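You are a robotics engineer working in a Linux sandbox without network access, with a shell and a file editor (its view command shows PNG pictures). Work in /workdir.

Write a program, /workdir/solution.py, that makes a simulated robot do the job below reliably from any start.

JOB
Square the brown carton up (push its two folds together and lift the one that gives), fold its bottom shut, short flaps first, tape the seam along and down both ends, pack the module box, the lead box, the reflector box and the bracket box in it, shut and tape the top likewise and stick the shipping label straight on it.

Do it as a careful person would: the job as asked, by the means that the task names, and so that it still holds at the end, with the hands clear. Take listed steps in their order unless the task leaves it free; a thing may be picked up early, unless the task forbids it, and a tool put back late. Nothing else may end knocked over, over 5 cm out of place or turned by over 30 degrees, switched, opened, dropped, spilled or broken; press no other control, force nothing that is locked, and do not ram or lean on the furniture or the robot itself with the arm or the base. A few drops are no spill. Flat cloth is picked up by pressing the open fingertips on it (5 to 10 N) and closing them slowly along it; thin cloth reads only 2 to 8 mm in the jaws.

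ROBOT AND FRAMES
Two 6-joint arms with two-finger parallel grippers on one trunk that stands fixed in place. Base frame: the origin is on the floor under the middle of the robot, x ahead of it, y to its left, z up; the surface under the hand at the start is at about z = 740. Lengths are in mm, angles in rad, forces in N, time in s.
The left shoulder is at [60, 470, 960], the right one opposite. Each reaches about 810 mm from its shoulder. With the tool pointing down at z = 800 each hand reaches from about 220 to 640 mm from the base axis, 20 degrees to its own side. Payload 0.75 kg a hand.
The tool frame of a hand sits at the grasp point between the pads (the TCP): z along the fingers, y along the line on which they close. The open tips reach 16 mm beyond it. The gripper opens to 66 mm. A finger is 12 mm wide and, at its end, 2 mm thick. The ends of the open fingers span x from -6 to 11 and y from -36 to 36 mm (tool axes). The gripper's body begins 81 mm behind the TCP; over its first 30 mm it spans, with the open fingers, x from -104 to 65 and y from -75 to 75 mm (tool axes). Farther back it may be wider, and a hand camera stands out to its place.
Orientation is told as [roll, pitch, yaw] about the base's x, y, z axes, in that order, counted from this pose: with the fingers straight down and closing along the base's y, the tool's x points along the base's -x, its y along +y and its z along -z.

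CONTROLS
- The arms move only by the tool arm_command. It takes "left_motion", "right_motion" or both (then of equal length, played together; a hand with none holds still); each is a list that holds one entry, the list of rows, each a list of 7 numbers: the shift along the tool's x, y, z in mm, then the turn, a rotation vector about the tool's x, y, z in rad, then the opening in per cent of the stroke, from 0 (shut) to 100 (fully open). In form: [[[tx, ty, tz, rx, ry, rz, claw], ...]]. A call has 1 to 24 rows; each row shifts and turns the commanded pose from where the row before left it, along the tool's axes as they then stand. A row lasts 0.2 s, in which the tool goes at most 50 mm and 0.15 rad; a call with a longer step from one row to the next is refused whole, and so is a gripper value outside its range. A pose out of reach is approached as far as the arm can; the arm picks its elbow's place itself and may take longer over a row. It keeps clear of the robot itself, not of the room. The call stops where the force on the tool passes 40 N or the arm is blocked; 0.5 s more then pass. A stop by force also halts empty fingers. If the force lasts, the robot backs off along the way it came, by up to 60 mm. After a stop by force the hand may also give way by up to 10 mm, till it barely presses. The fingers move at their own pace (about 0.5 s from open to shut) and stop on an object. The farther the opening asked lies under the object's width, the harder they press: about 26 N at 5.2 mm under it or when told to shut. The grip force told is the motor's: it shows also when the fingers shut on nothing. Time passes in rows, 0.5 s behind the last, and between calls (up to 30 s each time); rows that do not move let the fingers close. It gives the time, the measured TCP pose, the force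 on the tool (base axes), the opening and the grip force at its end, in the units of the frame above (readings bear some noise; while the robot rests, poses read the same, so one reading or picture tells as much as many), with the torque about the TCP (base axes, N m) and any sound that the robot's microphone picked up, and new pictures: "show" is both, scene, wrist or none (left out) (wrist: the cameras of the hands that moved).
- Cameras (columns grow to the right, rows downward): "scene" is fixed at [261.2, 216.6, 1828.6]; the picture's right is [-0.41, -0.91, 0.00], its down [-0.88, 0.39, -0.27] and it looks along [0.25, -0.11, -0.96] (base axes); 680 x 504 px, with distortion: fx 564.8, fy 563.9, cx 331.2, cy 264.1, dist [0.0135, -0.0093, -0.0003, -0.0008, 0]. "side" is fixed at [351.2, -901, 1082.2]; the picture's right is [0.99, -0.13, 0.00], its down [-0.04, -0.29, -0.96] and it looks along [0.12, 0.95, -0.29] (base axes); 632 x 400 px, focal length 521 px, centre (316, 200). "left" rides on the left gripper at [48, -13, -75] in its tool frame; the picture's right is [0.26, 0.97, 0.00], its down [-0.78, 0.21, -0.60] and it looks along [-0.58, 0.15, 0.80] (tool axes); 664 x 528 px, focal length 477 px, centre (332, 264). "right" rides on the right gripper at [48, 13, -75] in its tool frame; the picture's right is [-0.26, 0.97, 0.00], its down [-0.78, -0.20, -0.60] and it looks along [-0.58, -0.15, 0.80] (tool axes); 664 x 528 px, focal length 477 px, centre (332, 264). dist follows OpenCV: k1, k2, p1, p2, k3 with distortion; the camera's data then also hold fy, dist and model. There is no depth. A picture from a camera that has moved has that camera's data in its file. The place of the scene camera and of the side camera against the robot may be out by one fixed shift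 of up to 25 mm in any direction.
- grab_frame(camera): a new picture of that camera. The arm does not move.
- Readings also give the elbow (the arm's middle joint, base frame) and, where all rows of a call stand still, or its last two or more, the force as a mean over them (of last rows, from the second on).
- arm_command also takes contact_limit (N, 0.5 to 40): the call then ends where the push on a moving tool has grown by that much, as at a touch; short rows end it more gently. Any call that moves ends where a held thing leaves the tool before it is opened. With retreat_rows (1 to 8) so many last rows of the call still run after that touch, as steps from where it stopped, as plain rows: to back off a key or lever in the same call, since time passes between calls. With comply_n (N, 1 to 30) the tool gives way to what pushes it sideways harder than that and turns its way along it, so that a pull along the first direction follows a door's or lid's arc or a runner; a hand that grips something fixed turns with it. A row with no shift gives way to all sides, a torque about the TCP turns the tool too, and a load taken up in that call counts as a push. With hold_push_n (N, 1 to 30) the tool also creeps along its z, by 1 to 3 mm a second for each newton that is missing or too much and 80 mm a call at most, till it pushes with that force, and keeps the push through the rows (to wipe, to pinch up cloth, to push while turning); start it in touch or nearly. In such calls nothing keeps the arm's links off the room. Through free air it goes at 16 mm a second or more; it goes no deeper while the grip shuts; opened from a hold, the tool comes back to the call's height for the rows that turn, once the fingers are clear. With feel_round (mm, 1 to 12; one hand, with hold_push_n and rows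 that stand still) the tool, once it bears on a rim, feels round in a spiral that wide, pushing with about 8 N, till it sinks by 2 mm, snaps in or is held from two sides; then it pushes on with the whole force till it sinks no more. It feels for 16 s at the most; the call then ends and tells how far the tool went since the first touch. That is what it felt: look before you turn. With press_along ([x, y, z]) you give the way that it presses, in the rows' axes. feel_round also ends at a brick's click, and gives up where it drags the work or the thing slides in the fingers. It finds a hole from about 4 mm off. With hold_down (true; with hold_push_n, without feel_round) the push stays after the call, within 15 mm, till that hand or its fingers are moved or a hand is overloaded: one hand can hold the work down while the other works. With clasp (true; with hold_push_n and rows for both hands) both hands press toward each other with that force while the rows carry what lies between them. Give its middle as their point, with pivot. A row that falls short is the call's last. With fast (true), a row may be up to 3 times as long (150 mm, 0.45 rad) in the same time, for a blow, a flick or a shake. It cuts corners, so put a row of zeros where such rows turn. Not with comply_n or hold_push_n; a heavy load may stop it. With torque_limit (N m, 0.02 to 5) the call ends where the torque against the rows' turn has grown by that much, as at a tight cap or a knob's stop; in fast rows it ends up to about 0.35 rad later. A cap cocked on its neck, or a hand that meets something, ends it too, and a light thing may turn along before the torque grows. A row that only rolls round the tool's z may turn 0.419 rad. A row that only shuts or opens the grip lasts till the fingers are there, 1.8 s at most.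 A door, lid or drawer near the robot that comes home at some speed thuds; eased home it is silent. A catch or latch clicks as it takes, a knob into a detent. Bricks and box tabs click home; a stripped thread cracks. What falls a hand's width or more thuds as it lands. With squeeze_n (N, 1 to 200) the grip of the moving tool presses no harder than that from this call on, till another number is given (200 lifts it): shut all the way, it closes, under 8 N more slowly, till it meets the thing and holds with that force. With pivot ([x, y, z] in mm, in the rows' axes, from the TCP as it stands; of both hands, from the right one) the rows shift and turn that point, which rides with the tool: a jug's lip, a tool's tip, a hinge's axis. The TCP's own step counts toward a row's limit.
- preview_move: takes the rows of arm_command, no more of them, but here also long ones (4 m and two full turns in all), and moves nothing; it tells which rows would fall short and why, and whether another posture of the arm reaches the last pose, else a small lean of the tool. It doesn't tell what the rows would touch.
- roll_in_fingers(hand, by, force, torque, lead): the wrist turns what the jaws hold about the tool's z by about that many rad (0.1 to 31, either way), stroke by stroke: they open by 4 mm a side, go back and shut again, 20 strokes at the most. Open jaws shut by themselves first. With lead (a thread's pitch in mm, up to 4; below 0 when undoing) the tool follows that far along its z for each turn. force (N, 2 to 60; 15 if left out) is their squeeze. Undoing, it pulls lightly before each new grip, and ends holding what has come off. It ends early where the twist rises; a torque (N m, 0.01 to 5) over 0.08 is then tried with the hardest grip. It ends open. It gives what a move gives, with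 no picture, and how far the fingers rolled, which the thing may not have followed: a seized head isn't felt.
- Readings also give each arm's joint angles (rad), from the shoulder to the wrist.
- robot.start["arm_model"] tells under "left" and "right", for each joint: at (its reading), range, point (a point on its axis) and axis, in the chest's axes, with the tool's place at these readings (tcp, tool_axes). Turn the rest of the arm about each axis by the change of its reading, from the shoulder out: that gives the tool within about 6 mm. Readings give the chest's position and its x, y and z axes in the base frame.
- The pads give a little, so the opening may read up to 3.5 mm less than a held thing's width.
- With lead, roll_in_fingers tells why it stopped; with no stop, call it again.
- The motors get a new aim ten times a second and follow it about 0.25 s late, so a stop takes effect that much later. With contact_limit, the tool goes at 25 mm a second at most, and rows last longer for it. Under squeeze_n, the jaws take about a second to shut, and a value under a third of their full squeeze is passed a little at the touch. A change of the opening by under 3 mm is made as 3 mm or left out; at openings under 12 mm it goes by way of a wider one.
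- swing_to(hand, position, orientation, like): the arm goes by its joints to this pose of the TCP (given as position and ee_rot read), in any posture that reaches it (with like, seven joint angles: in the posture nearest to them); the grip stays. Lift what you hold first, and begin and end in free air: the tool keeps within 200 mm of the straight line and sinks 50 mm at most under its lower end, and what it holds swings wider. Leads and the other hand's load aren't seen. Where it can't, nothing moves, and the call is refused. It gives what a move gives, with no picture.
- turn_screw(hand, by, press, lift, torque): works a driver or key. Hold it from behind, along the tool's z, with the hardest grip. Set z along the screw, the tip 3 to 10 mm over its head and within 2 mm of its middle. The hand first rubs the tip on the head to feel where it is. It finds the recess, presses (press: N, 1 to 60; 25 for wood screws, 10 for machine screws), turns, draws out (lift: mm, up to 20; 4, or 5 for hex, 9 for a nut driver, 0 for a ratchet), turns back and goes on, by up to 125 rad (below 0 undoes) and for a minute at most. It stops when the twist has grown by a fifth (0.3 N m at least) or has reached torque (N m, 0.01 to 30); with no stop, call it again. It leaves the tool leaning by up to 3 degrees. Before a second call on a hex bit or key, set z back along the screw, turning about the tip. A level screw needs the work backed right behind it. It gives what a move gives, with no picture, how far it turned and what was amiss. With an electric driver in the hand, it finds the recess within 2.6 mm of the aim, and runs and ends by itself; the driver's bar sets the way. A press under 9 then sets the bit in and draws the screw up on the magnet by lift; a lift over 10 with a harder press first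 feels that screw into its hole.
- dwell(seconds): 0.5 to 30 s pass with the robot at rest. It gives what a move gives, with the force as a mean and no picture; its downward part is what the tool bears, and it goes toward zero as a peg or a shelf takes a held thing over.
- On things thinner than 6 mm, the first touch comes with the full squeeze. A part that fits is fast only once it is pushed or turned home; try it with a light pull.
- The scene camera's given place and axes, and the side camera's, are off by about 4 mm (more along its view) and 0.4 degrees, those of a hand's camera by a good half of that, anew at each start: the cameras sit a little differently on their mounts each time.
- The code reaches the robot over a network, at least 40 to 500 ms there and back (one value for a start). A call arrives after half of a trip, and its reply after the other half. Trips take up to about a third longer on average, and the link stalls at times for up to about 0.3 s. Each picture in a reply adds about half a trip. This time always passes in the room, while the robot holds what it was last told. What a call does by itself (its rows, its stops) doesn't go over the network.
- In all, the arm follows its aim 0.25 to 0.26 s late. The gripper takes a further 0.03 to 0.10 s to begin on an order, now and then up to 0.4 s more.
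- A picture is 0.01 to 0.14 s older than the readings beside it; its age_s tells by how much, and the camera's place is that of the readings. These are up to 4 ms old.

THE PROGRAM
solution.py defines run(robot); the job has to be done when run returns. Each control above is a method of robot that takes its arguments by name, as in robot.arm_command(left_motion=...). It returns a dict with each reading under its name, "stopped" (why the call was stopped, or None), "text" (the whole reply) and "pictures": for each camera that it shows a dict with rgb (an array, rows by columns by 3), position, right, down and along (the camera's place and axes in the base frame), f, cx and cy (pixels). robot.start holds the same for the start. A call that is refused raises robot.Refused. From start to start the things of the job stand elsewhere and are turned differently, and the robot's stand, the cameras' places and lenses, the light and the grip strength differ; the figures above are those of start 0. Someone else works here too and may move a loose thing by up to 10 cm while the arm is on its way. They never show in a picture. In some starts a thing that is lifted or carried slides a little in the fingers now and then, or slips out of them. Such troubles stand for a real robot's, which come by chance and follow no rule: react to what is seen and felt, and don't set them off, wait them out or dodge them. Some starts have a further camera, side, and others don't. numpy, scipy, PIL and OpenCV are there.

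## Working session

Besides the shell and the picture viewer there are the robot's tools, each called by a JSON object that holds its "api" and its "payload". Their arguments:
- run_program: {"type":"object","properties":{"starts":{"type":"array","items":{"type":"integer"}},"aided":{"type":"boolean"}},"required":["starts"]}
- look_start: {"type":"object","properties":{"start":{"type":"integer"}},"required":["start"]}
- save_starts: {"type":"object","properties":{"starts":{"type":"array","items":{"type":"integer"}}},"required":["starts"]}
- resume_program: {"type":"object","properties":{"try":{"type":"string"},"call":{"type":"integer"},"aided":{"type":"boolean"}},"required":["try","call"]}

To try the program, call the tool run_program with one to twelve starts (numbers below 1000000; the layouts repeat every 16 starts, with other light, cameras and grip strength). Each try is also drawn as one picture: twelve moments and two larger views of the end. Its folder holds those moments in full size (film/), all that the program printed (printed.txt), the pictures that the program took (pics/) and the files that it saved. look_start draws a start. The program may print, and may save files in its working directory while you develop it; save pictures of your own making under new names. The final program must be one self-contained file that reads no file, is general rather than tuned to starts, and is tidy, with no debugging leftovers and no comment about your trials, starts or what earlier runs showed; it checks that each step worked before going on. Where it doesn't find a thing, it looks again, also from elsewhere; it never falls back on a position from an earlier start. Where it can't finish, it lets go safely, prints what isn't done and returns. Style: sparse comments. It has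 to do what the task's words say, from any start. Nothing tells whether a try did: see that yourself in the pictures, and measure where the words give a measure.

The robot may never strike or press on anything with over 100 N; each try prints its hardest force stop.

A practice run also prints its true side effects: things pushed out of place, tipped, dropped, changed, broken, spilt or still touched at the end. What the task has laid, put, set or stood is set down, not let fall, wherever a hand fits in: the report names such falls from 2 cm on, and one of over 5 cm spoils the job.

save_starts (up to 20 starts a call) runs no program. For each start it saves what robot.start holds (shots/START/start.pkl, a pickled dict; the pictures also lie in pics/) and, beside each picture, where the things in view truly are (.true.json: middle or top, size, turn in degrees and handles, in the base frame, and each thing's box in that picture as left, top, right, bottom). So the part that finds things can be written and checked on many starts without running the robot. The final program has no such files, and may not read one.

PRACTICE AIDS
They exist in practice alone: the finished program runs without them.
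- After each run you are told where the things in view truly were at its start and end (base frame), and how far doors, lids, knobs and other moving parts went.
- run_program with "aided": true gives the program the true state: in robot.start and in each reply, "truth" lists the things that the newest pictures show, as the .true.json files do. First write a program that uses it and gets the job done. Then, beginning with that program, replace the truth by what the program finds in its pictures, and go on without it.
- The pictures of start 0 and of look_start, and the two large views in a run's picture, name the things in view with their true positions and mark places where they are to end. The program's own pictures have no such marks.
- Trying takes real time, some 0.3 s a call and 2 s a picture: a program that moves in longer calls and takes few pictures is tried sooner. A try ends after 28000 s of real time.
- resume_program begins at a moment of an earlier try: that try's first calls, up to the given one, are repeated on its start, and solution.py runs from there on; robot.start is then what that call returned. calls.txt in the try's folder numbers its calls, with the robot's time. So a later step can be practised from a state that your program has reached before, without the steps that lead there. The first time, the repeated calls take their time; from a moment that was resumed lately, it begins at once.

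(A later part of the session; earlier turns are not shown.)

```bash
cd /workdir; cat src/c_vision.py src/e_things.py
```

```text
# ---------------------------------------------------------------- pictures

class View:
    """A picture with its camera."""

    def __init__(self, picture, white=None, arm=None):
        self.rgb = np.asarray(picture["rgb"], np.float32) * (np.float32(1) if white is None else np.float32(white))
        self.T = camera_pose(picture)
        self.focal = vec(picture["f"], picture.get("fy", picture["f"]))
        self.centre = vec(picture["cx"], picture["cy"])
        self.dist = picture.get("dist")
        self.arm, self.opening, self.q = arm, arm and arm.width, None

    def project(self, points, T=None):
        Q = apply(inv(self.T if T is None else T), points)
        u = Q[..., :2] / np.maximum(Q[..., 2:], 1.0)
        if self.dist is not None:
            k1, k2, p1, p2, k3 = self.dist
            x, y = u[..., :1], u[..., 1:]
            r = np.minimum(x * x + y * y, 1.5)
            u = u * (1 + r * (k1 + r * (k2 + r * k3))) + np.concatenate(
                [2 * p1 * x * y + p2 * (r + 2 * x * x), p1 * (r + 2 * y * y) + 2 * p2 * x * y], -1)
        return u * self.focal + self.centre

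    def rays(self, pixels):
        u = (np.asarray(pixels, float) - self.centre) / self.focal
        if self.dist is not None:
            u = cv2.undistortPoints(u.reshape(-1, 1, 2), np.eye(3), np.asarray(self.dist, float)).reshape(u.shape)
        return np.concatenate([u, np.ones_like(u[..., :1])], -1) @ self.T[:3, :3].T

    def on_plane(self, pixels, z):
        d = self.rays(pixels)
        return self.T[:3, 3] + d * (z - self.T[2, 3]) / d[..., 2:]

    def sample(self, image, pixels, outside=0):
        g = np.clip(pixels, -9, 9000).astype(np.float32)
        return cv2.remap(image, g[..., 0], g[..., 1], cv2.INTER_LINEAR, borderValue=outside)

    def flatten(self, frame, xs, ys, image=None):
        """The picture as it falls on the frame's xy plane; rows go with xs, columns with ys."""
        X, Y = np.meshgrid(xs, ys, indexing="ij")
        return self.sample(self.rgb if image is None else image,
                           self.project(apply(frame, np.stack([X, Y, 0 * X], -1))))

    def warmth(self):
        return (self.rgb[..., 0] - self.rgb[..., 2]) / (self.rgb.sum(2) + 40)

    def brightness(self):
        return np.log(self.rgb.sum(2) + 30)

    def colours(self):
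        """Hue (-30 to 330 degrees), saturation and value."""
        h, s, v = cv2.split(cv2.cvtColor(cv2.GaussianBlur(self.rgb, (0, 0), 0.6) / 255, cv2.COLOR_RGB2HSV))
        return (h + 30) % 360 - 30, s, v

    def tinted(self, low, high, saturation):
        h, s, v = self.colours()
        return (h > low) & (h < high) & (s > saturation) & (v > 0.12)

    def pale(self):
        _, s, v = self.colours()
        return (s < 0.16) & (v > 0.68)

    def cover(self, bodies):
        """Where convex bodies, given by their corners, lie in the picture."""
        mask = np.zeros(self.rgb.shape[:2], np.uint8)
        for corners in bodies:
            depth = apply(inv(self.T), corners)[:, 2] - 15
            i, j = np.nonzero((depth[:, None] > 0) & (depth < 0))
            cuts = corners[i] + (corners[j] - corners[i]) * (depth[i] / (depth[i] - depth[j]))[:, None]
            if depth.max() > 0:
                pixels = self.project(np.vstack([corners[depth > 0], cuts]))
                cv2.fillConvexPoly(mask, cv2.convexHull(np.int32(np.round(pixels * 16))), 1, shift=4)
        return mask > 0

    def shade(self, solids):
        return self.cover(solid.corners() for solid in solids)

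    def fingers(self):
        """Where a hand's own fingers fill its picture."""
        if not self.arm:
            return np.zeros(self.rgb.shape[:2], bool)
        points = apply(self.T @ inv(self.arm.mount), finger_points(self.opening))
        near = grown(self.cover([points[0::2], points[1::2]]), 6)
        dark = (self.rgb.sum(2) < 190) & (np.abs(self.warmth()) < 0.06) & grown(near, 70)
        return near | grown(cv2.morphologyEx(np.uint8(dark), cv2.MORPH_OPEN, np.ones((15, 15))), 4)


def grown(mask, by):
    return cv2.dilate(mask.astype(np.uint8), np.ones((2 * by + 1, 2 * by + 1))) > 0


def blobs(mask, least):
    """The mask with its larger patches filled out to their hulls, and the patches' middles."""
    filled, middles = np.zeros(mask.shape, np.uint8), []
    closed = cv2.morphologyEx(mask.astype(np.uint8), cv2.MORPH_CLOSE, np.ones((5, 5)))
    for contour in cv2.findContours(closed, cv2.RETR_EXTERNAL, cv2.CHAIN_APPROX_SIMPLE)[0]:
        hull = cv2.convexHull(contour)
        m = cv2.moments(hull)
        if m["m00"] > least:
            cv2.fillConvexPoly(filled, hull, 1)
            middles.append(vec(m["m10"], m["m01"]) / m["m00"])
    return filled > 0, middles


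def agreement(view, solids, mask, hidden):
    """How well the solids cover the mask about them, and how much of them is in sight."""
    model = view.shade(solids)
    seen = model & ~hidden
    either = seen | (mask & ~hidden & grown(model, 4 + int(np.sqrt(model.sum()) / 8)))
    whole = np.vstack([view.project(solid.corners()) for solid in solids])
    framed = np.clip(whole, 0, mask.shape[::-1])
    inside = np.divide(*(cv2.contourArea(cv2.convexHull(np.float32(u))) + 1 for u in (framed, whole)))
    return (seen & mask).sum() / (either.sum() + 1), inside * seen.sum() / (model.sum() + 1)


def contour_of(view, solids, hidden):
    """The solids' outer contour as weights on their corners, with its normals."""
    corners = [view.project(solid.corners()) for solid in solids]
    total, first = sum(len(u) for u in corners), 0
    weights, normals = [np.zeros((0, total))], [np.zeros((0, 2))]
    for u in corners:
        hull = cv2.convexHull(np.float32(u), returnPoints=False).ravel()
        for i, j in zip(hull, np.roll(hull, -1)):
            n = int(min(np.linalg.norm(u[j] - u[i]) / 3 + 0.6, 60))
            if n:
                w = np.zeros((n, total))
                w[:, first + j] = (np.arange(n) + 0.5) / n
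                w[:, first + i] = 1 - w[:, first + j]
                weights.append(w)
                normals.append([unit((u[j] - u[i])[::-1] * (1, -1))] * n)
        first += len(u)
    weights, normals = np.vstack(weights), np.vstack(normals)
    outside = weights @ np.vstack(corners) + 2.5 * normals
    covered = map_coordinates(np.uint8(view.shade(solids) | hidden), outside.T[::-1], order=0, cval=1)
    return weights[covered == 0], normals[covered == 0]


def fit_outline(view, mask, hidden, shape, guess, spread):
    """The values for which the solids of shape(values) have the mask's outline."""
    gap = np.subtract(*(cv2.distanceTransform(np.uint8(m), cv2.DIST_L2, 5) for m in (~mask, mask)))
    gap = np.clip(gap - 0.5 * np.sign(gap), -500, 500)
    x, spread = vec(*guess), vec(*spread)

    def pixels(values):
        return view.project(np.vstack([solid.corners() for solid in shape(values)]))

    for scale in (24, 16, 12, 8, 6, 4, 3, 2, 1.5, 1.2, 1.2):
        weights, normals = contour_of(view, shape(x), hidden)
        u = pixels(x)
        off = map_coordinates(gap, (weights @ u).T[::-1], order=1, mode="nearest")
        J = np.column_stack([(weights @ (pixels(x + 0.01 * step) - u) * normals).sum(1) * 100
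                             for step in np.diag(spread)])
        w = 0.5 / (1 + (off / scale) ** 2) / max(1, scale / 3)
        x = x - spread * np.linalg.solve(J.T * w @ J + np.eye(len(x)), J.T @ (w * off) + (x - guess) / spread)
    return x


def best_fit(view, mask, hidden, shape, guesses, spread, fits=2):
    """Fits from the likeliest guesses. Gives the agreement, the share in sight and the values."""
    ranked = sorted(guesses, key=lambda x: -np.prod(agreement(view, shape(x), mask, hidden)))
    fitted = [fit_outline(view, mask, hidden, shape, guess, spread) for guess in ranked[:fits]]
    found = [(*agreement(view, shape(x), mask, hidden), x) for x in fitted]
    return max(found, key=lambda f: f[0] * f[1] ** 0.25, default=(0.0, 0.0, None))


def outline(segments, spacing):
    """Points, directions and kinds along (from, to, kind) segments."""
    P, D, K = [], [], []
    for a, b, kind in segments:
        a, b = vec(*a), vec(*b)
        n = max(2, int(np.linalg.norm(b - a) / spacing) + 1)
        P.append(np.linspace(a, b, n))
        D += [unit(b - a)] * n
        K += [kind] * n
    return np.vstack(P), np.array(D), np.array(K)


def search(view, T, P, D, reach, score, hidden):
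    """Seeks the best score across each point's line. Gives which were found, where, and the normals."""
    u = view.project(P, T)
    t = view.project(P + D, T) - u
    t /= np.linalg.norm(t, axis=1, keepdims=True) + 1e-9
    n = np.column_stack([t[:, 1], -t[:, 0]])
    s = np.arange(-reach - 8, reach + 9)
    grid = u[:, None] + n[:, None] * s[None, :, None]

    def profile(image, outside=0):
        return np.mean([view.sample(image, grid + k * t[:, None], outside) for k in (-3, -1.5, 0, 1.5, 3)], 0)

    value = score(profile)
    value[cv2.dilate((profile(hidden, 1) > 0).astype(np.uint8), np.ones((1, 5))) > 0] = 0
    value[:, :8] = value[:, -8:] = 0
    i = value.argmax(1).clip(1, len(s) - 2)
    a, b, c = (value[np.arange(len(P)), i + k] for k in (-1, 0, 1))
    offset = s[i] + 0.5 * (a - c) / (a - 2 * b + c - 1e-9)
    return (b > 1) & (a > 0) & (c > 0), u + n * offset[:, None], n


# ---------------------------------------------------------------- the things of the job

BOXES = {"module box": (150, 58, 36), "lead box": (80, 55, 30),
         "reflector box": (70, 52, 22), "bracket box": (76, 44, 32)}
# hue from, hue to, least saturation
TINTS = {"module box": (17, 37, 0.52), "lead box": (41, 66, 0.42), "reflector box": (-18, 14, 0.4),
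         "bracket box": (210, 242, 0.42), "tape gun": (-18, 14, 0.42)}
WEIGHTS = {"module box": 1.5, "lead box": 0.6, "reflector box": 0.3, "bracket box": 0.6, "tape gun": 3.5, "label": 0.0}
ROLLER, ROLL, HANDLE = vec(142, -50, 0), vec(37, 9.5, 0), vec(-88.5, -18, 0)
GUN_LEVEL, LABEL_LEVEL = 29.0, 75.0
LABEL = (114, 76, 0.4)
BOARD, BOARD_LEAN = (427, 305), rad(30)
CARD_THICK = 3.4
# heights of the long flaps' hinges, standing on the open top flaps and on the shut bottom
BOTTOM_UP, UPRIGHT = FLAP + HEIGHT, HEIGHT + CARD_THICK / 2


def gun_solids(T):
    return [Solid(T @ pose(ROLL), (106, 106, 58), 53), Solid(T @ pose(HANDLE), (130, 22, 34)),
            Solid(T @ pose(ROLLER), (24, 24, 54), 12), Solid(T @ pose((108, -22, 0), rot_z(-0.6)), (85, 44, 54))]


def gun_red(T):
    return [Solid(T @ pose(ROLL + 24.5 * EZ), (72, 72, 2), 36), Solid(T @ pose(HANDLE), (129, 22, 34), 3)]


def board_plate(T, thick=4.0):
    return [Solid(T @ pose(R=rot_y(BOARD_LEAN)) @ pose((thick / 2, 0, BOARD[1] / 2)), (thick, *BOARD))]


class Carton:
    """Where the carton is and how it is folded. Its frame has x along the seam and z toward the open end.

    Sides 0 to 3 face +y, -x, -y and +x. Angles are in degrees.
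    """

    def __init__(self, place, level=BOTTOM_UP, angle=90.0, lying=False, short=0.0, long=0.0):
        self.place, self.level, self.angle, self.lying = place, level, angle, lying
        self.short, self.long = short, long

    def but(self, **changes):
        return Carton(**{**vars(self), **changes})

    def facing_away(self):
        """The same carton with its x pointing away from the robot."""
        return self.but(place=self.place @ pose(R=rot_z(np.pi * (self.place[0, 0] < 0))))

    def frame(self):
        """A lying carton's place is the middle of the wall beneath, with x toward its top flaps."""
        if not self.lying:
            return self.place
        a = rad(self.angle)
        return self.place @ pose((RIM_X, -WIDTH / 2 * np.cos(a), WIDTH / 2 * np.sin(a) + CARD_THICK),
                                 np.column_stack([-EY, EZ, -EX]))

    def top(self):
        """A frame in the middle of the shut flaps' upper face."""
        return self.place @ pose((0, 0, self.level + CARD_THICK / 2))

    def corner(self, k):
        a = rad(self.angle)
        ahead = LENGTH / 2 * (1 - 2 * (k % 2)) + WIDTH / 2 * np.cos(a)
        return vec(ahead, WIDTH / 2 * np.sin(a), 0) * (1 - 2 * (k % 4 // 2))

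    def wall(self, k):
        """A frame at the foot of a side, in the middle of the card, with x inward."""
        a, b = self.corner(k), self.corner(k + 1)
        along = unit(a - b)
        inward = np.cross(along, EZ)
        return self.frame() @ pose((a + b - CARD_THICK * inward) / 2, np.column_stack([inward, along, EZ]))

    def flap(self, k, fold):
        """A frame in a flap's hinge, with z along the flap and x out of its inner face."""
        return self.wall(k) @ pose((0, 0, self.level - 4 * (k % 2)), rot_y(rad(fold)))

    def panels(self, thick=CARD_THICK, sides=range(4)):
        """Walls and flaps, thickened outward."""
        found, out = [], (CARD_THICK - thick) / 2
        for k in sides:
            span, fold = (WIDTH, self.short) if k % 2 else (LENGTH, self.long)
            overlap = 2 * CARD_THICK * np.sin(rad(self.angle))
            found += [Solid(self.wall(k) @ pose((out, 0, self.level / 2)), (thick, span + overlap, self.level)),
                      Solid(self.flap(k, fold) @ pose((out, 0, FLAP / 2)), (thick, span - 6, FLAP))]
        return found

    def seen(self):
        floor = [Solid(self.place @ pose((0, 0, 4)), (LENGTH, WIDTH, 8))] * int(self.level == UPRIGHT)
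        return self.panels() + floor

    def bulk(self):
        T = self.place
        corners = apply(inv(T), np.vstack([panel.corners() for panel in self.panels()]))
        low, high = corners.min(0), corners.max(0)
        return Solid(T @ pose((low + high) / 2), high - low)


def flat_values(T):
    return vec(T[0, 3], T[1, 3], heading(T))


class Job:
    """What is known of the table, and the looking that keeps it up to date."""

    def __init__(self, rig):
        self.rig = rig
        self.rng = np.random.default_rng(1)
        self.carton = self.board = self.edge = self.feeder = self.label = None
        self.places, self.sizes = {}, {name: vec(*size) for name, size in {**BOXES, "label": LABEL}.items()}
        self.loose = ["tape gun", "label", *BOXES]
        self.packed = {}
        self.held = {}
        self.way_back = {}

    def body(self, name, T):
        return gun_solids(T) if name == "tape gun" else [Solid(T, self.sizes[name])]

    def things(self, *skip):
        feeder = [Solid(self.feeder @ pose((36, 0, -LABEL_LEVEL / 2)), (112, 124, LABEL_LEVEL))] if self.feeder is not None else []
        return feeder + [solid for name, T in self.places.items() if name not in skip for solid in self.body(name, T)]

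    def solids(self, *skip):
        """All that stands on the table but the carton."""
        return self.things(*skip) + board_plate(self.board, 120.0)

    def in_hands(self, skip=None):
        return [solid for arm, (name, hold) in self.held.items() if arm is not skip
                for solid in self.body(name, arm.place() @ inv(hold))]

    def take_up(self, arm, name, hold):
        """Notes that a hand holds a thing; hold is the tool's pose in the thing's frame."""
        self.held[arm] = name, hold
        self.places.pop(name, None)
        arm.carried = np.vstack([solid.points(30) if solid.radius == 0 else solid.corners()
                                 for solid in self.body(name, inv(hold))])
        arm.load = [(-WEIGHTS[name] * EZ, apply(inv(hold), (15 * (name == "tape gun"), 0, 0)))]

    def let_go(self, arm):
        self.held.pop(arm, None)
        arm.carried, arm.load = np.zeros((0, 3)), []

    def check_grip(self, arm):
        name, hold = self.held[arm]
        if arm.width < 12:
            self.let_go(arm)
            raise Failed(f"the {name} has slipped out of the fingers")

    def put_back(self, arm):
        """Sets what a hand holds down where it came from."""
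        name, hold = self.held[arm]
        way, opening = self.way_back[arm]
        self.go(arm, posture_for(arm, way[::-1], arm.aim)[1])
        self.rig.play({arm: way[::-1]})
        self.let_go(arm)
        self.rig.grip(arm, opening)
        self.places[name] = way[0] @ inv(hold)
        self.rig.move(arm, way[0] @ pose((0, 0, -60)), step=12)

    def go(self, arm, posture, opening=None):
        """Takes an arm through free air to a posture."""
        if opening is not None and abs(arm.claw * STROKE / 100 - opening) > 1:
            self.rig.grip(arm, opening)
        carton = self.carton.panels() if self.carton.long < -20 else [self.carton.bulk()]
        travel(self.rig, arm, posture, self.solids() + self.in_hands(arm) + carton)

    def park(self, *arms):
        for arm in arms or self.rig.arms:
            if arm not in self.held and np.abs(arm.aim - parked(arm)).max() > 0.05:
                self.go(arm, parked(arm))

    def peek(self, arm, target, directions, distance=260.0):
        """A hand camera's picture of the target; directions list (azimuth, tilt) as for lean, best first."""
        options = []
        for k, (azimuth, tilt) in enumerate(directions):
            for spin in (180, 0, 90, 270):
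                T = aim_camera(arm, target - distance * lean(azimuth, tilt), target, rad(azimuth + spin + 1))
                options.append((k / 4, [T], None))
        solids = self.solids() + self.in_hands() + [self.carton.bulk(), TOP] + arm_solids(self.rig.other(arm))
        self.go(arm, choose(arm, options, OPEN_HAND, solids, 40)[1], STROKE)
        self.rig.wait(0.5)
        return self.rig.look(arm)

    def overlook(self, arm, target):
        """A picture of the target from above, on the arm's side of it."""
        toward = azimuth_of(target - arm.shoulder)
        return self.peek(arm, target, [(toward + turn, tilt) for tilt in (30, 45, 15) for turn in (0, 30, -30)], 330)

    def hidden(self, view, solids):
        arms = [solid for arm in self.rig.arms if arm is not view.arm for solid in arm_solids(arm)]
        return grown(view.shade(arms + [PLATE]), 4) | grown(view.shade(solids), 2) | view.fingers()

    def on_table(self, point):
        return self.edge - 20 < point[0] < self.edge + 560 and abs(point[1]) < 680

    def patches(self, view, name):
        """Where a picture has this thing's colour, the middles of those patches, and where it could be hidden."""
        alike = [] if name == "label" else self.things(name, "label") + self.in_hands()
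        hidden = self.hidden(view, alike + [self.carton.bulk()])
        return *blobs((view.pale() if name == "label" else view.tinted(*TINTS[name])) & ~hidden, 120), hidden

    def sight(self, view, name, in_sight=0.6):
        """Looks for a thing in a picture, first where it was. Tells whether it is found."""
        mask, middles, hidden = self.patches(view, name)
        if name in BOXES:
            a, b, c = BOXES[name]
            forms = [(size, size[2] / 2) for size in (self.sizes[name], *map(np.array, ((a, b, c), (a, c, b), (b, c, a))))]
        else:
            forms = [(LABEL, LABEL_LEVEL) if name == "label" else (None, GUN_LEVEL)]

        def guesses(size, level):
            points = [view.on_plane(middle, TABLE + (2 * level - 4 if size is None else level)) for middle in middles]
            yaws = rad(np.arange(-180, 180, 15) if size is None else np.arange(-90, 90, 30))
            return [vec(*(p - rot_z(yaw) @ ROLL * (size is None))[:2], yaw)
                    for p in points if self.on_table(p) for yaw in yaws]

        trials = [(*forms[0], [flat_values(self.places[name])], in_sight)] if name in self.places else []
        for size, level, starts, least in trials + [(*form, guesses(*form), 0.8) for form in forms]:
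            def shape(x):
                T = planar(*x, TABLE + level)
                return gun_red(T) if size is None else [Solid(T, size)]

            fit, share, x = best_fit(view, mask, hidden, shape, starts, (30, 30, 0.5), 3)
            if fit > 0.82 and share > least:
                self.places[name] = planar(*x, TABLE + level)
                if name in BOXES:
                    self.sizes[name] = size
                elif name == "label":
                    self.places[name] = self.feeder = toward_feeder(view, self.places[name])
                return True
        return False

    def sight_carton(self, view, expected, free=(), wide=True):
        """Fits each of these cartons to a picture, with some of its angles free. Gives the best, or None."""
        mask = cv2.GaussianBlur(view.warmth(), (0, 0), 0.7) > 0.052
        if self.label is not None:
            mask |= blobs(view.pale() & ~view.shade(board_plate(self.board)), 300)[0]
        hidden = self.hidden(view, self.things("label") + self.in_hands() + board_plate(self.board))
        spread = (30, 30, 0.3, *[15] * len(free))
        shifts = [np.r_[dx, dy, rad(turn), [0] * len(free)] for dx in range(-120, 121, 40)
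                  for dy in range(-120, 121, 40) for turn in (-40, -20, 0, 20, 40)]
        best = (0.88, None)
        for steps in ([0], shifts)[:1 + wide]:
            for carton in expected:
                def moved(x):
                    return carton.but(place=planar(*x[:3]), **dict(zip(free, x[3:])))

                first = np.r_[flat_values(carton.place), [getattr(carton, name) for name in free]]
                fit, share, x = best_fit(view, mask, hidden, lambda v: moved(v).seen(),
                                         [first + step for step in steps], spread, 4)
                if fit > best[0] and share > 0.3:
                    best = (fit, moved(x))
            if best[0] > 0.93:
                break
        return best[1]

    def sight_fixtures(self, view):
        """Finds the table's front edge and the instruction board."""
        xs, ys = np.arange(120, 420, 2.0), np.arange(-450, 450, 4.0)
        top = view.flatten(pose((0, 0, TABLE)), xs, ys, np.float32(view.tinted(185, 240, 0.09)))
        self.edge = xs[np.argmax(np.convolve(top.mean(1) > 0.25, np.ones(10))[9:] > 9.5)]
        guesses = [vec(self.edge + dx, y, 0) for dx in (440, 490, 540) for y in range(-200, 201, 80)]
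        fit, _, x = best_fit(view, blobs(view.pale(), 6000)[0], self.hidden(view, []),
                             lambda v: board_plate(planar(*v)), guesses, (40, 60, 0.2))
        check(fit > 0.75, "the instruction board is not in sight")
        self.board = planar(*x)

    def glance(self):
        """Makes sure, from where the arms are, that nothing has been moved meanwhile."""
        view = self.rig.look()
        for name, T in [(name, self.places[name]) for name in self.loose if name in self.places]:
            mask, _, hidden = self.patches(view, name)
            fit, share = agreement(view, gun_red(T) if name == "tape gun" else self.body(name, T), mask, hidden)
            check(fit > 0.3 or share < 0.6, f"the {name} was moved")
            if fit < 0.7 and self.sight(view, name, 0.85):
                check(apart(T, self.places[name])[0] < 25, f"the {name} was moved")
        seen = self.sight_carton(view, [self.carton], wide=False)
        if seen is None:
            seen = self.sight_carton(view, [self.carton])
        check(seen is None or apart(seen.place, self.carton.place)[0] < 25, "the carton was moved")

    def find(self, name, view):
        """Finds a thing in the scene picture or, failing that, with the hands' cameras."""
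        if self.sight(view, name):
            return
        spots = [vec(self.edge + dx, y, TABLE) for y in (300, -300, 500, -500, 100, -100) for dx in (120, 300)]
        for spot in ([self.places[name][:3, 3]] if name in self.places else []) + spots:
            arm = self.rig.left if spot[1] > 0 else self.rig.right
            try:
                found = arm not in self.held and self.sight(self.overlook(arm, spot), name)
            except Failed:
                continue
            self.park(arm)
            if found:
                return
        raise Failed(f"the {name} is nowhere in sight")

    def survey(self, *expected, free=(), wanted=()):
        """Stands back and looks at the whole table. The carton has to be one of those expected."""
        self.park()
        view, expected = self.rig.look(), expected or [self.carton]
        for _ in range(2):
            for name in self.loose:
                self.sight(view, name)
            seen = self.sight_carton(view, expected, free)
            if seen is None or apart(seen.place, self.carton.place)[0] < 25:
                break
            self.carton = seen
        for arm in self.rig.arms:
            if seen is None and arm not in self.held:
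                seen = self.sight_carton(self.overlook(arm, self.carton.bulk().T[:3, 3]), expected, free)
                self.park(arm)
        check(seen, "the carton is not as it should be")
        self.carton = seen
        for name in wanted:
            self.find(name, view)


def toward_feeder(view, T):
    """The label's frame, turned so that its x points to the dark feeder under it."""
    ends = [view.flatten(T, side * np.arange(63.0, 78, 3), np.arange(-40.0, 41, 8)).mean() for side in (1, -1)]
    return T if ends[0] <= ends[1] else T @ pose(R=rot_z(np.pi))


def take_stock(job):
    job.sight_fixtures(job.rig.look())
    job.survey(wanted=job.loose)
```

```bash
cd /workdir; cat src/h_tape.py src/k_run.py src/dev.py; cat tmp/x1.py tmp/x3.py tmp/full.py rs.sh build.sh tmp/lib.py
```

```text
# ---------------------------------------------------------------- taping

GUN_HOLD = pose((-39, -18, -3), stance(0, 0, 180))
GUN_POINTS = np.vstack([solid.corners() for solid in gun_solids(pose())])
END = LENGTH / 2 + CARD_THICK


def stretch(*keys):
    """Rows from key to key; each key ends with the number of rows that lead to it."""
    return [keys[0][:-1]] + [row for a, b in zip(keys, keys[1:]) for row in np.linspace(a[:-1], b[:-1], b[-1] + 1)[1:]]


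# The roller's track: along the seam, over the carton's top, the gun's pitch, and the push along and down.
# The push is eased before each edge, or the roller would jump and tear the tape.
FIRST_HALF = stretch((END + 36, -42, 120, 0, 0, 0), (END + 14, -42, 120, 0, 0, 3), (END + 4, -42, 120, 10, 0, 4),
                     (END + 4, -42, 120, 10, 0, 1), (END + 4, -12, 110, 10, 0, 8), (END + 10, 0, 102, 0, 0, 5),
                     (END + 10, 22, 98, 0, 0, 5), (END - 6, 24, 96, 0, 0, 4), (END - 10, 10, 94, 0, 6, 4), (0, 10, 88, 0, 6, 18))
SECOND_HALF = stretch((-5, 10, 86, 0, 6, 0), (-END, 10, 36, 0, 6, 20), (-END - 4, 10, 34, 0, 0, 2), (-END - 24, 9, 32, 0, 0, 5),
                      (-END - 22, -8, 32, 0, 0, 4), (-END - 4, -10, 32, -9, 0, 4), (-END - 4, -40, 32, -9, 0, 9))
CUT = stretch((-END - 4, -40, 32, -9, 0, 0), (-END - 6, -48, 52, -4, 0, 8), (-END - 20, -48, 58, 0, 0, 4),
              (-END - 45, -48, 68, 0, 0, 4), (-END - 105, -55, 85, 0, 0, 9))


def gun_axes(azimuth, pitch):
    return rot_z(rad(azimuth)) @ rot_x(np.pi / 2) @ rot_z(-rad(pitch))


def gun_at(carton, s, z, pitch):
    """The gun's pose with its roller at s along the seam and z over the shut flaps."""
    return carton.place @ pose((s, 0, carton.level + CARD_THICK / 2 + z), gun_axes(0, pitch)) @ pose(-ROLLER)


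def track_of(carton, hold):
    return [gun_at(carton, *step[:3]) @ hold for step in (FIRST_HALF + SECOND_HALF + CUT)[::6] + CUT[-1:]]


def plan_track(job, carton, hold):
    arm, poses = job.rig.right, track_of(carton, hold)
    points = np.vstack([BODY, apply(inv(hold), GUN_POINTS)])
    cost, _, posture = rate(arm, [(0, poses, None)], points, job.solids("tape gun") + [PLATE], 25)
    reach = max(np.linalg.norm((apply(T, (0, 0, -HAND)) - arm.shoulder)[:2]) for T in poses)
    check(reach < 530, "the seam is too far for the tape gun")
    return cost + max(0.0, reach - 490) / 20, posture


def raising(lying, azimuth):
    """The gun's way from lying to hanging nose down. While it is flat, the table bears its nose."""
    nose = ROLLER - GUN_LEVEL * EZ
    first = lying @ pose(nose)
    last, way = pose(first[:3, 3], gun_axes(azimuth, 70)), []
    for t in np.linspace(0, 1, 33):
        T = blend(first, last, t) @ pose(-nose)
        lift = TABLE - apply(T, GUN_POINTS)[:, 2].min() - 2 * min(1, 10 * t) + 500 * max(0, t - 0.8)
        way.append(shifted(T, lift * EZ))
    return way


def plan_gun(job, carton):
    lying, options = job.places["tape gun"], []
    for turn in (-20, 0, -40, 20):
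        way = [T @ GUN_HOLD for T in raising(lying, np.degrees(heading(lying)) + turn)]
        options.append((abs(turn + 20) / 60, [shifted(way[0], 80 * EZ)] + way[::4], way))
    points = np.vstack([BODY, finger_points(50), apply(inv(GUN_HOLD), GUN_POINTS)])
    return rate(job.rig.right, options, points, job.solids("tape gun") + [carton.bulk()], 20)


def straddle(carton, R, fold, out=0.0):
    """Open fingertips on both long flaps, one on each side of the seam, and their opening."""
    _, y, z = apply(inv(carton.place) @ carton.flap(0, fold), (-CARD_THICK / 2, 0, 56))
    return carton.place @ tip_at((-75, 0, z + out + 6 * abs(R[2, 0])), R), 2 * y


def plan_straddle(job, carton):
    axes = [(abs(tilt - 35) / 20 + roll / 900, stance(0, tilt, roll)) for tilt in (35, 25, 45) for roll in (0, 180)]
    options = [(cost, [straddle(carton, R, *key)[0] for key in ((50, 45), (90, 0))], R) for cost, R in axes]
    return rate(job.rig.left, options, OPEN_HAND, job.solids())


def plan_steady(job, carton):
    """The left fingertips on the flap beside the seam, out of the gun's way."""
    options = []
    for azimuth in (-90, -75, -60):
        for s in (0, -30):
            poses = [carton.place @ touch(vec(s, 58, carton.level + CARD_THICK / 2), EZ, stance(azimuth, 40, 180), out)
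                     for out in (50, 0)]
            options.append(((90 + azimuth) / 60 - s / 100, poses, poses[1]))
    return rate(job.rig.left, options, SHUT_HAND, job.solids())


def taping_cost(job, carton):
    """How hard it is to fold the long flaps and tape the carton at this place."""
    carton = carton.facing_away()
    shut = carton.but(short=90.0, long=50.0)
    check(-50 < azimuth_of(carton.place[:3, 0]) < -14, "the seam lies askew for the tape gun")
    cost = plan_track(job, shut, GUN_HOLD)[0] + plan_straddle(job, shut)[0] + plan_steady(job, shut)[0]
    plan_gun(job, shut)
    plan_flaps(job, carton, LONG, 91.0)
    return cost


def take_gun(job):
    rig, arm = job.rig, job.rig.right
    _, way, posture = plan_gun(job, job.carton)
    job.go(arm, posture, 50)
    job.glance()
    rig.move(arm, way[0], step=12)
    rig.settle(arm)
    if not 17 < rig.grip(arm, 0) < 26:
        rig.grip(arm, 50)
        rig.move(arm, shifted(way[0], 80 * EZ))
        raise Failed("the fingers have not met the gun's handle")
    job.take_up(arm, "tape gun", inv(pose((4.5, -2, 1.5), rot_y(rad(1.5)))) @ GUN_HOLD)
    job.way_back[arm] = way, 50
    rig.play({arm: way})
    job.check_grip(arm)


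def roll_along(job, steps):
    arm, carton = job.rig.right, job.carton
    hold = job.held[arm][1]
    job.rig.play({arm: [gun_at(carton, *step[:3]) @ hold for step in steps]},
                 loads={arm: [[(carton.place[:3, :3] @ (inward, 0, down), apply(inv(hold), ROLLER))]
                              for *_, inward, down in steps]})


def lift_off(rig, arm):
    arm.load = []
    rig.move(arm, arm.goal() @ pose((0, 0, -15)), step=5)
    rig.move(arm, arm.goal() @ pose((0, 0, -40)))


def lay_tape(job):
    """One strip up the far end, along the seam and down the near end, while the left hand holds the flaps."""
    rig, carton = job.rig, job.carton
    left, right = rig.arms
    _, R, posture = plan_straddle(job, carton)
    job.go(left, posture, STROKE)
    job.glance()
    steps = [(50, out) for out in (32, 20, 10, 0)] + [(fold, 0) for fold in (*range(53, 91, 3), 90, 90)]
    poses, openings = zip(*(straddle(carton, R, *step) for step in steps))
    rig.play({left: poses}, {left: openings}, {left: [[(np.interp(fold, [53, 90], [0, 14]) * EZ, TIP)] for fold, _ in steps]})
    left.load = [(14 * EZ, TIP)]
    check(abs(left.miss()[2]) < 7, "the long flaps do not lie down")
    job.carton = carton = carton.but(long=90.0)
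    job.go(right, plan_track(job, carton, job.held[right][1])[1])
    job.check_grip(right)
    roll_along(job, FIRST_HALF)
    lift_off(rig, left)
    _, steady, posture = plan_steady(job, carton)
    job.go(left, posture, 0)
    rig.move(left, shifted(steady, 8 * EZ), step=12)
    rig.move(left, steady, step=3)
    left.load = [(14 * EZ, TIP)]
    rig.play({left: [steady] * 2})
    roll_along(job, SECOND_HALF + CUT)
    rig.move(right, shifted(right.goal(), 95 * EZ), step=15)
    lift_off(rig, left)


def tape_on(view, frame, lengths):
    """For each length along the frame's x, whether tape lies there; the card beside it is less saturated."""
    saturation = view.colours()[1]
    strip, beside = (np.median(view.flatten(frame, lengths, ys, saturation), axis=1)
                     for ys in (np.arange(-9.0, 10, 2), np.r_[-58:-43:2.0, 44:59:2.0]))
    return strip > np.median(beside) + 0.1


def seam_taped(job):
    """The share of the upper seam that has tape on it."""
    return tape_on(job.rig.look(), job.carton.top(), np.arange(-102.0, 103, 3)).mean()


def tape_holds(job):
    """Looks at the seam and at both ends."""
    rig, top = job.rig, job.carton.facing_away().top()
    if seam_taped(job) < 0.9:
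        return False
    for arm, end in ((rig.left, top @ pose(R=rot_z(np.pi))), (rig.right, top)):
        down = end @ pose((END, 0, 0), rot_y(np.pi / 2))
        inward = azimuth_of(-end[:3, 0])
        directions = [(inward - turn, tilt) for turn in (40, 20, 55, 0, -25) for tilt in (55, 42, 68)]
        if tape_on(job.peek(arm, apply(down, (30, 0, 0)), directions, 230), down, np.arange(8.0, 33, 2)).mean() < 0.9:
            return False
    return True


def tape_seam(job):
    rig = job.rig
    job.survey(job.carton, job.carton.but(long=50.0), job.carton.but(long=90.0), free=("long",),
               wanted=["tape gun"] * (rig.right not in job.held))
    if job.carton.long < 41:
        fold_long_flaps(job)
        job.survey(free=("long",))
    job.carton = job.carton.facing_away()
    if rig.right not in job.held:
        take_gun(job)
    lay_tape(job)
    job.put_back(rig.right)
    job.survey(job.carton, job.carton.but(long=50.0), free=("long",))
    check(tape_holds(job), "the tape does not run along the seam and down both ends")
    job.carton.long = 90.0


# ---------------------------------------------------------------- the whole job

def back_off(job):
    """Takes each hand away from what it may be touching."""
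    rig = job.rig
    for arm in rig.arms:
        arm.load = arm.load[:1] * (arm in job.held)
        here, solids = arm.place(), job.solids() + [job.carton.bulk()] if job.board is not None else []
        if room([here], np.vstack([OPEN_HAND, arm.carried]), solids + [TOP]) < 25:
            for back, up in ((45, 45), (45, 10), (20, 40), (15, 0)):
                try:
                    rig.move(arm, here @ pose((0, 0, -back / 3)), shifted(here @ pose((0, 0, -back)), up * EZ), step=8)
                    break
                except (Failed, rig.robot.Refused):
                    continue


def attempt(job, step, *arguments, tries=4):
    for left in range(tries, 0, -1):
        try:
            return step(job, *arguments)
        except Exception as trouble:
            print(f"{step.__name__.replace('_', ' ')}: {trouble}")
            back_off(job)
            if left == 1:
                raise


def stand_back(job):
    """Leaves both hands empty and clear."""
    for arm in job.rig.arms:
        try:
            if arm in job.held:
                job.put_back(arm)
            if job.board is not None:
                job.park(arm)
        except Exception as trouble:
            print(f"standing back: {trouble}")


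STEPS = [("finding the things", [(calibrate,), (take_stock,)]),
         ("squaring the carton", [(open_flat,), (stand_up,), (make_square,)]),
         ("shutting the bottom", [(fold_short_flaps,), (fold_long_flaps,)]),
         ("taping the bottom", [(tape_seam,)]),
         ("packing", [(turn_over,), (spread_flaps,), (pack, "module box"), (shove_module,),
                      (pack, "lead box"), (pack, "reflector box"), (pack, "bracket box")]),
         ("shutting the top", [(fold_short_flaps,), (fold_long_flaps,)]),
         ("taping the top", [(tape_seam,)]),
         ("labelling", [(stick_label,)])]


def run(robot):
    job = Job(Rig(robot))
    for n, (_, steps) in enumerate(STEPS):
        try:
            for step in steps:
                attempt(job, *step)
        except Exception:
            print("Not done:", ", ".join(name for name, _ in STEPS[n:]))
            break
    stand_back(job)


# ---- development harness
import os, pickle, time, json, traceback
np.set_printoptions(precision=1, suppress=True, linewidth=200)
class Counted:
    def __init__(self, robot):
        self._r = robot; self.n = 0; self.start = robot.start; self.Refused = robot.Refused; self.last = robot.start; self.truth = {}
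    def __getattr__(self, name):
        f = getattr(self._r, name)
        def g(**k):
            try: r = f(**k)
            except self.Refused as e:
                print(f'   #{self.n} {name} REFUSED', str(e)[:140]); raise
            self.n += 1
            if 'time' in r: self.last = r
            extra = [l for l in r.get('text', '').split('\n') if l and not l.startswith(('time', 'left_', 'right_', 'chest', 'picture')) and 'joints allow' not in l and 'stops so far' not in l]
            if r.get('stopped'): extra.append('STOPPED ' + str(r['stopped']))
            if extra and name != 'grab_frame': print(f'   #{self.n} {name}:', ' | '.join(extra)[:200])
            if r.get('pictures'):
                self.truth = {t['name'].replace('brown carton ', ''): t for t in r.get('truth', [])}
            return r
        return g
class _P(pickle.Pickler):
    def persistent_id(self, o):
        if isinstance(o, type) and globals().get(o.__name__) is o and o.__module__ == Counted.__module__: return 'cls:' + o.__name__
        if isinstance(o, Counted): return 'robot'
def checkpoint(job, name):
    robot = job.rig.robot
    _P(open(f'ck_{name}.pkl', 'wb')).dump((robot.n, job))
    print(f'== ck_{name}: call {robot.n} t {robot.last["time"]:.0f} cpu {time.process_time():.0f}')
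def restore(robot, path):
    class U(pickle.Unpickler):
        def persistent_load(self, k): return robot if k == 'robot' else globals()[k[4:]]
    n, job = U(open('/workdir/runs/' + path, 'rb')).load()
    if robot is not None: robot.n = n
    if isinstance(job, Job):
        for k, v in vars(Job(job.rig)).items(): vars(job).setdefault(k, v)
    return job
def keep(name, obj): _P(open(name + '.pkl', 'wb')).dump((0, obj))
def report(arm, tag=''):
    r = RIG.robot.last; P = arm.place(); G = arm.goal()
    print(f'{tag} [{RIG.robot.n}] {arm.name} at', P[:3, 3], 'err', P[:3, 3] - G[:3, 3], 'F', r[arm.name + '_contact_force'], 'w', arm.width)
def snap(*cams):
    tr = {}
    for c in cams or ('scene', 'side'):
        try: RIG.call('grab_frame', camera=c); tr.update(RIG.robot.truth)
        except RIG.robot.Refused: pass
    RIG.robot.truth = tr
def true_carton(T=None):
    T = T or RIG.robot.truth
    th = [t['now'] if 'back' not in k else 180 - t['now'] for k, t in T.items() if k.endswith('wall')]
    a = rad(th[0]) if th else np.pi / 2
    c, s = np.cos(a), np.sin(a)
    walls = dict(front=vec(0, 75 * c, -75 * s - 1.7), back=vec(0, -75 * c, 75 * s + 1.7), left=vec(0, 110 + 1.7 * s, 1.7 * c), right=vec(0, -110 - 1.7 * s, -1.7 * c))
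    P, Q = [], []
    for k, t in T.items():
        w = k.split()
        if k == 'brown carton': P.append(walls['front']); Q.append(t['centre'])
        elif w[-1] == 'wall': P.append(walls[w[0]]); Q.append(t['centre'])
        elif w[-1] == 'flap': P.append(walls[w[0]] + EX * (50.5 if w[0] in ('front', 'back') else 46.5) * (1 if w[1] == 'top' else -1)); Q.append(t['pivot'])
    if len(P) < 3: return None, None
    P, Q = np.array(P), np.array(Q)
    R = Rotation.align_vectors(Q - Q.mean(0), P - P.mean(0))[0].as_matrix()
    return pose(Q.mean(0) - R @ P.mean(0), R), np.degrees(a)
def truth_line():
    T = RIG.robot.truth
    if not T: return ''
    C, th = true_carton()
    fl = ' '.join(f"{''.join(w[0] for w in k.split()[:2])}={t['now']:.0f}" for k, t in sorted(T.items()) if k.endswith('flap') and abs(t['now']) > 2)
    if C is None: return ' | true ' + fl + str([(t['centre'], t['yaw'], t['tilt']) for k, t in T.items() if k == 'brown carton'])
    return f" | true {C[:3, 3].round()} az {wrap(azimuth_of(C[:3, 1]), 180):.0f} axis {(100 * C[:3, 0]).round().astype(int)} th {th:.0f} " + fl
def state(tag='', cams=('scene', 'side')):
    if cams: snap(*cams)
    print(f'{tag} [{RIG.robot.n}]' + truth_line())
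def _told(c):
    return f"{c.place[:2, 3].round()} az {np.degrees(heading(c.place)):.0f} {'lying' if c.lying else round(c.level)} th {c.angle:.0f} short {c.short:.0f} long {c.long:.0f}"
_survey, _glance = Job.survey, Job.glance
def survey(job, *a, **k):
    before = dict(job.places)
    _survey(job, *a, **k)
    moved = [f'{n} {flat_values(T) * (1, 1, 57.3)}' for n, T in job.places.items() if n not in before or apart(before[n], T)[0] > 8]
    print(f'  survey [{job.rig.robot.n}]', _told(job.carton) + truth_line(), *moved)
def glance(job):
    _glance(job); print(f'  glance [{job.rig.robot.n}]' + truth_line())
Job.survey, Job.glance = survey, glance
FLAT_STEPS = [step for _, steps in STEPS for step in steps]
def quiet_run(robot, **k):
    import builtins, io
    global print
    log = open('log.txt', 'w'); short = []
    def print(*a):
        line = ' '.join(str(x) for x in a); log.write(line + '\n'); log.flush()
        if not line.startswith((' ', '==')) or 'STOPPED' in line or 'thud' in line: short.append(line[:170])
    dev_run(robot, **k)
    builtins.print('\n'.join(short[:4] + short[4:][-5:]))
def dev_run(robot, resume=None, until=99, tries=2, then=None):
    global RIG
    robot = Counted(robot)
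    job = restore(robot, resume) if resume else Job(Rig(robot))
    RIG = job.rig
    first = int(resume.split('ck_')[1][:2]) + 1 if resume else 0
    try:
        for k, step in list(enumerate(FLAT_STEPS))[first:until + 1]:
            attempt(job, *step, tries=tries)
            checkpoint(job, f'{k:02d}_{step[0].__name__}')
        if then: then(job)
        if until >= len(FLAT_STEPS): stand_back(job)
    except Exception as e:
        print('GAVE UP', repr(e), [f'{f.name}:{f.lineno}' for f in traceback.extract_tb(e.__traceback__)][2:])
        checkpoint(job, 'failed'); state('end')
    return job
def gun_true():
    """The gun's true pose: from the truth's middle and handle, and the hand's closing line."""
    t = RIG.robot.truth.get('red tape gun')
    if not (t and t.get('handles')): return None
    P = RIG.right.place(); c = vec(*t['centre']); d = unit(c - t['handles'][0])
    y = -P[:3, 1] * np.sign(GUN_HOLD[1, 1]) * -1
    z = unit(np.cross(d, y)); y = np.cross(z, d)
    return pose(c, np.column_stack([d, y, z]) @ rot_z(-rad(10.3)))
def in_hand(tag, *cams):
    snap(*(cams or ('side',))); G = gun_true()
    if G is None: snap('scene'); G = gun_true()
    if G is None: return print(tag, 'no truth')
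    D = GUN_HOLD @ inv(RIG.right.place()) @ G
    print(f'  {tag} [{RIG.robot.n}] twist {np.degrees(np.arctan2(-D[2, 0], D[0, 0])):.1f} pry {np.degrees(np.arctan2(D[1, 0], D[0, 0])):.1f} grip moved', apply(D, GUN_HOLD[:3, 3]) - GUN_HOLD[:3, 3], 'down', (-G[2, :3] * 100).round(), 'q', np.degrees(RIG.right.q).round())
    return G
_sw = Rig.swing
def swing2(rig, a, q):
    ok = _sw(rig, a, q); in_hand('swing' + str(ok), 'scene'); return ok
def probe(job):
    rig = job.rig; left, arm = rig.arms; carton = job.carton
    job.places['tape gun'] = job.way_back[arm][0][0] @ inv(GUN_HOLD)
    _, way, posture = plan_gun(job, job.carton); job.places.pop('tape gun')
    job.way_back[arm] = way, 50
    for a, b in ((0, 22), (22, 27), (27, 33)):
        rig.play({arm: way[a:b]}); in_hand(f'raise {b}', 'scene')
    snap('right')
    _, R, posture = plan_straddle(job, carton); job.go(left, posture, STROKE)
    steps = [(50, out) for out in (32, 20, 10, 0)] + [(fold, 0) for fold in (*range(53, 91, 3), 90, 90)]
    poses, openings = zip(*(straddle(carton, R, *step) for step in steps))
    rig.play({left: poses}, {left: openings}, {left: [[(np.interp(fold, [53, 90], [0, 14]) * EZ, TIP)] for fold, _ in steps]})
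    left.load = [(14 * EZ, TIP)]
    job.carton = carton = carton.but(long=90.0)
    q = plan_track(job, carton, GUN_HOLD)[1]
    P = track_of(carton, GUN_HOLD); qq = q
    for T in P:
        qq = arm.solve(T, qq); print(np.degrees(qq).round(), end='')
    print()
    Rig.swing = swing2
    job.go(arm, q)
    in_hand('ready', 'left', 'right'); checkpoint(job, '06_ready')
    rig.move(arm, gun_at(carton, END + 36, 30, 100) @ GUN_HOLD); rig.settle(arm)
    in_hand('shown', 'left', 'right', 'scene'); checkpoint(job, '06_shown')
def run(robot): quiet_run(robot, tries=3)
#!/bin/bash
# rs.sh RUN STEP UNTIL : build a dev program that resumes after checkpoint STEP of run RUN
cd /workdir; d=$(ls -d runs/$1_start* | head -1); f=$(ls $d/ck_$2_*.pkl | head -1)
echo "def run(robot): dev_run(robot, '${f#runs/}', until=$3${4:+, $4})" > tmp/r.py
./build.sh $5 tmp/r.py; echo ${d#runs/} $(grep "== ck_$2_" $d/printed.txt)
#!/bin/bash
# usage: build.sh [extra dev file]
cd /workdir; cat src/[a-z]_*.py > solution.py
if [ -n "$1" ]; then cat src/dev.py "$@" >> solution.py; fi
python3 -m py_compile solution.py
import glob
for _f in sorted(glob.glob('/workdir/src/[a-z]_*.py')) + ['/workdir/src/dev.py']: exec(compile(open(_f).read(), _f, 'exec'))
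def bgr(a): return np.clip(a, 0, 255).astype(np.uint8)[..., ::-1].copy()
def show(ims, cols, sc=1):
    ims=[cv2.resize(i,None,fx=sc,fy=sc,interpolation=cv2.INTER_AREA) for i in ims]
    H=max(i.shape[0] for i in ims); W=max(i.shape[1] for i in ims)
    ims=[cv2.copyMakeBorder(i,0,H-i.shape[0],0,W-i.shape[1],0) for i in ims]
    while len(ims)%cols: ims.append(np.zeros_like(ims[0]))
    cv2.imwrite('/workdir/tmp/m.png',np.vstack([np.hstack(ims[i:i+cols]) for i in range(0,len(ims),cols)]))
def load_view(job, path, opening=None):
    """A stored picture as Rig.look would give it."""
    from PIL import Image
    path = path if path.startswith('/') else '/workdir/runs/' + path
    pic = json.load(open(path[:-4] + '.json')); pic['rgb'] = np.asarray(Image.open(path).convert('RGB'))
    name = path[:-4].split('_')[-1]; arm = dict(left=job.rig.left, right=job.rig.right).get(name)
    old = Rig.call; Rig.call = lambda *a, **k: dict(pictures={name: pic})
    try: v = job.rig.look(arm)
    finally: Rig.call = old
    if opening is not None: v.opening = opening
    return v
def overlay(view, solids, mask=None, hidden=None, colour=(0, 255, 0)):
    im = bgr(view.rgb)
    if hidden is not None: im[hidden] = im[hidden] // 2 + (60, 0, 0)
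    if mask is not None: cv2.drawContours(im, cv2.findContours(np.uint8(mask), cv2.RETR_LIST, cv2.CHAIN_APPROX_NONE)[0], -1, (0, 0, 255), 1)
    cv2.drawContours(im, cv2.findContours(np.uint8(view.shade(solids)), cv2.RETR_LIST, cv2.CHAIN_APPROX_NONE)[0], -1, colour, 1)
    return im
```

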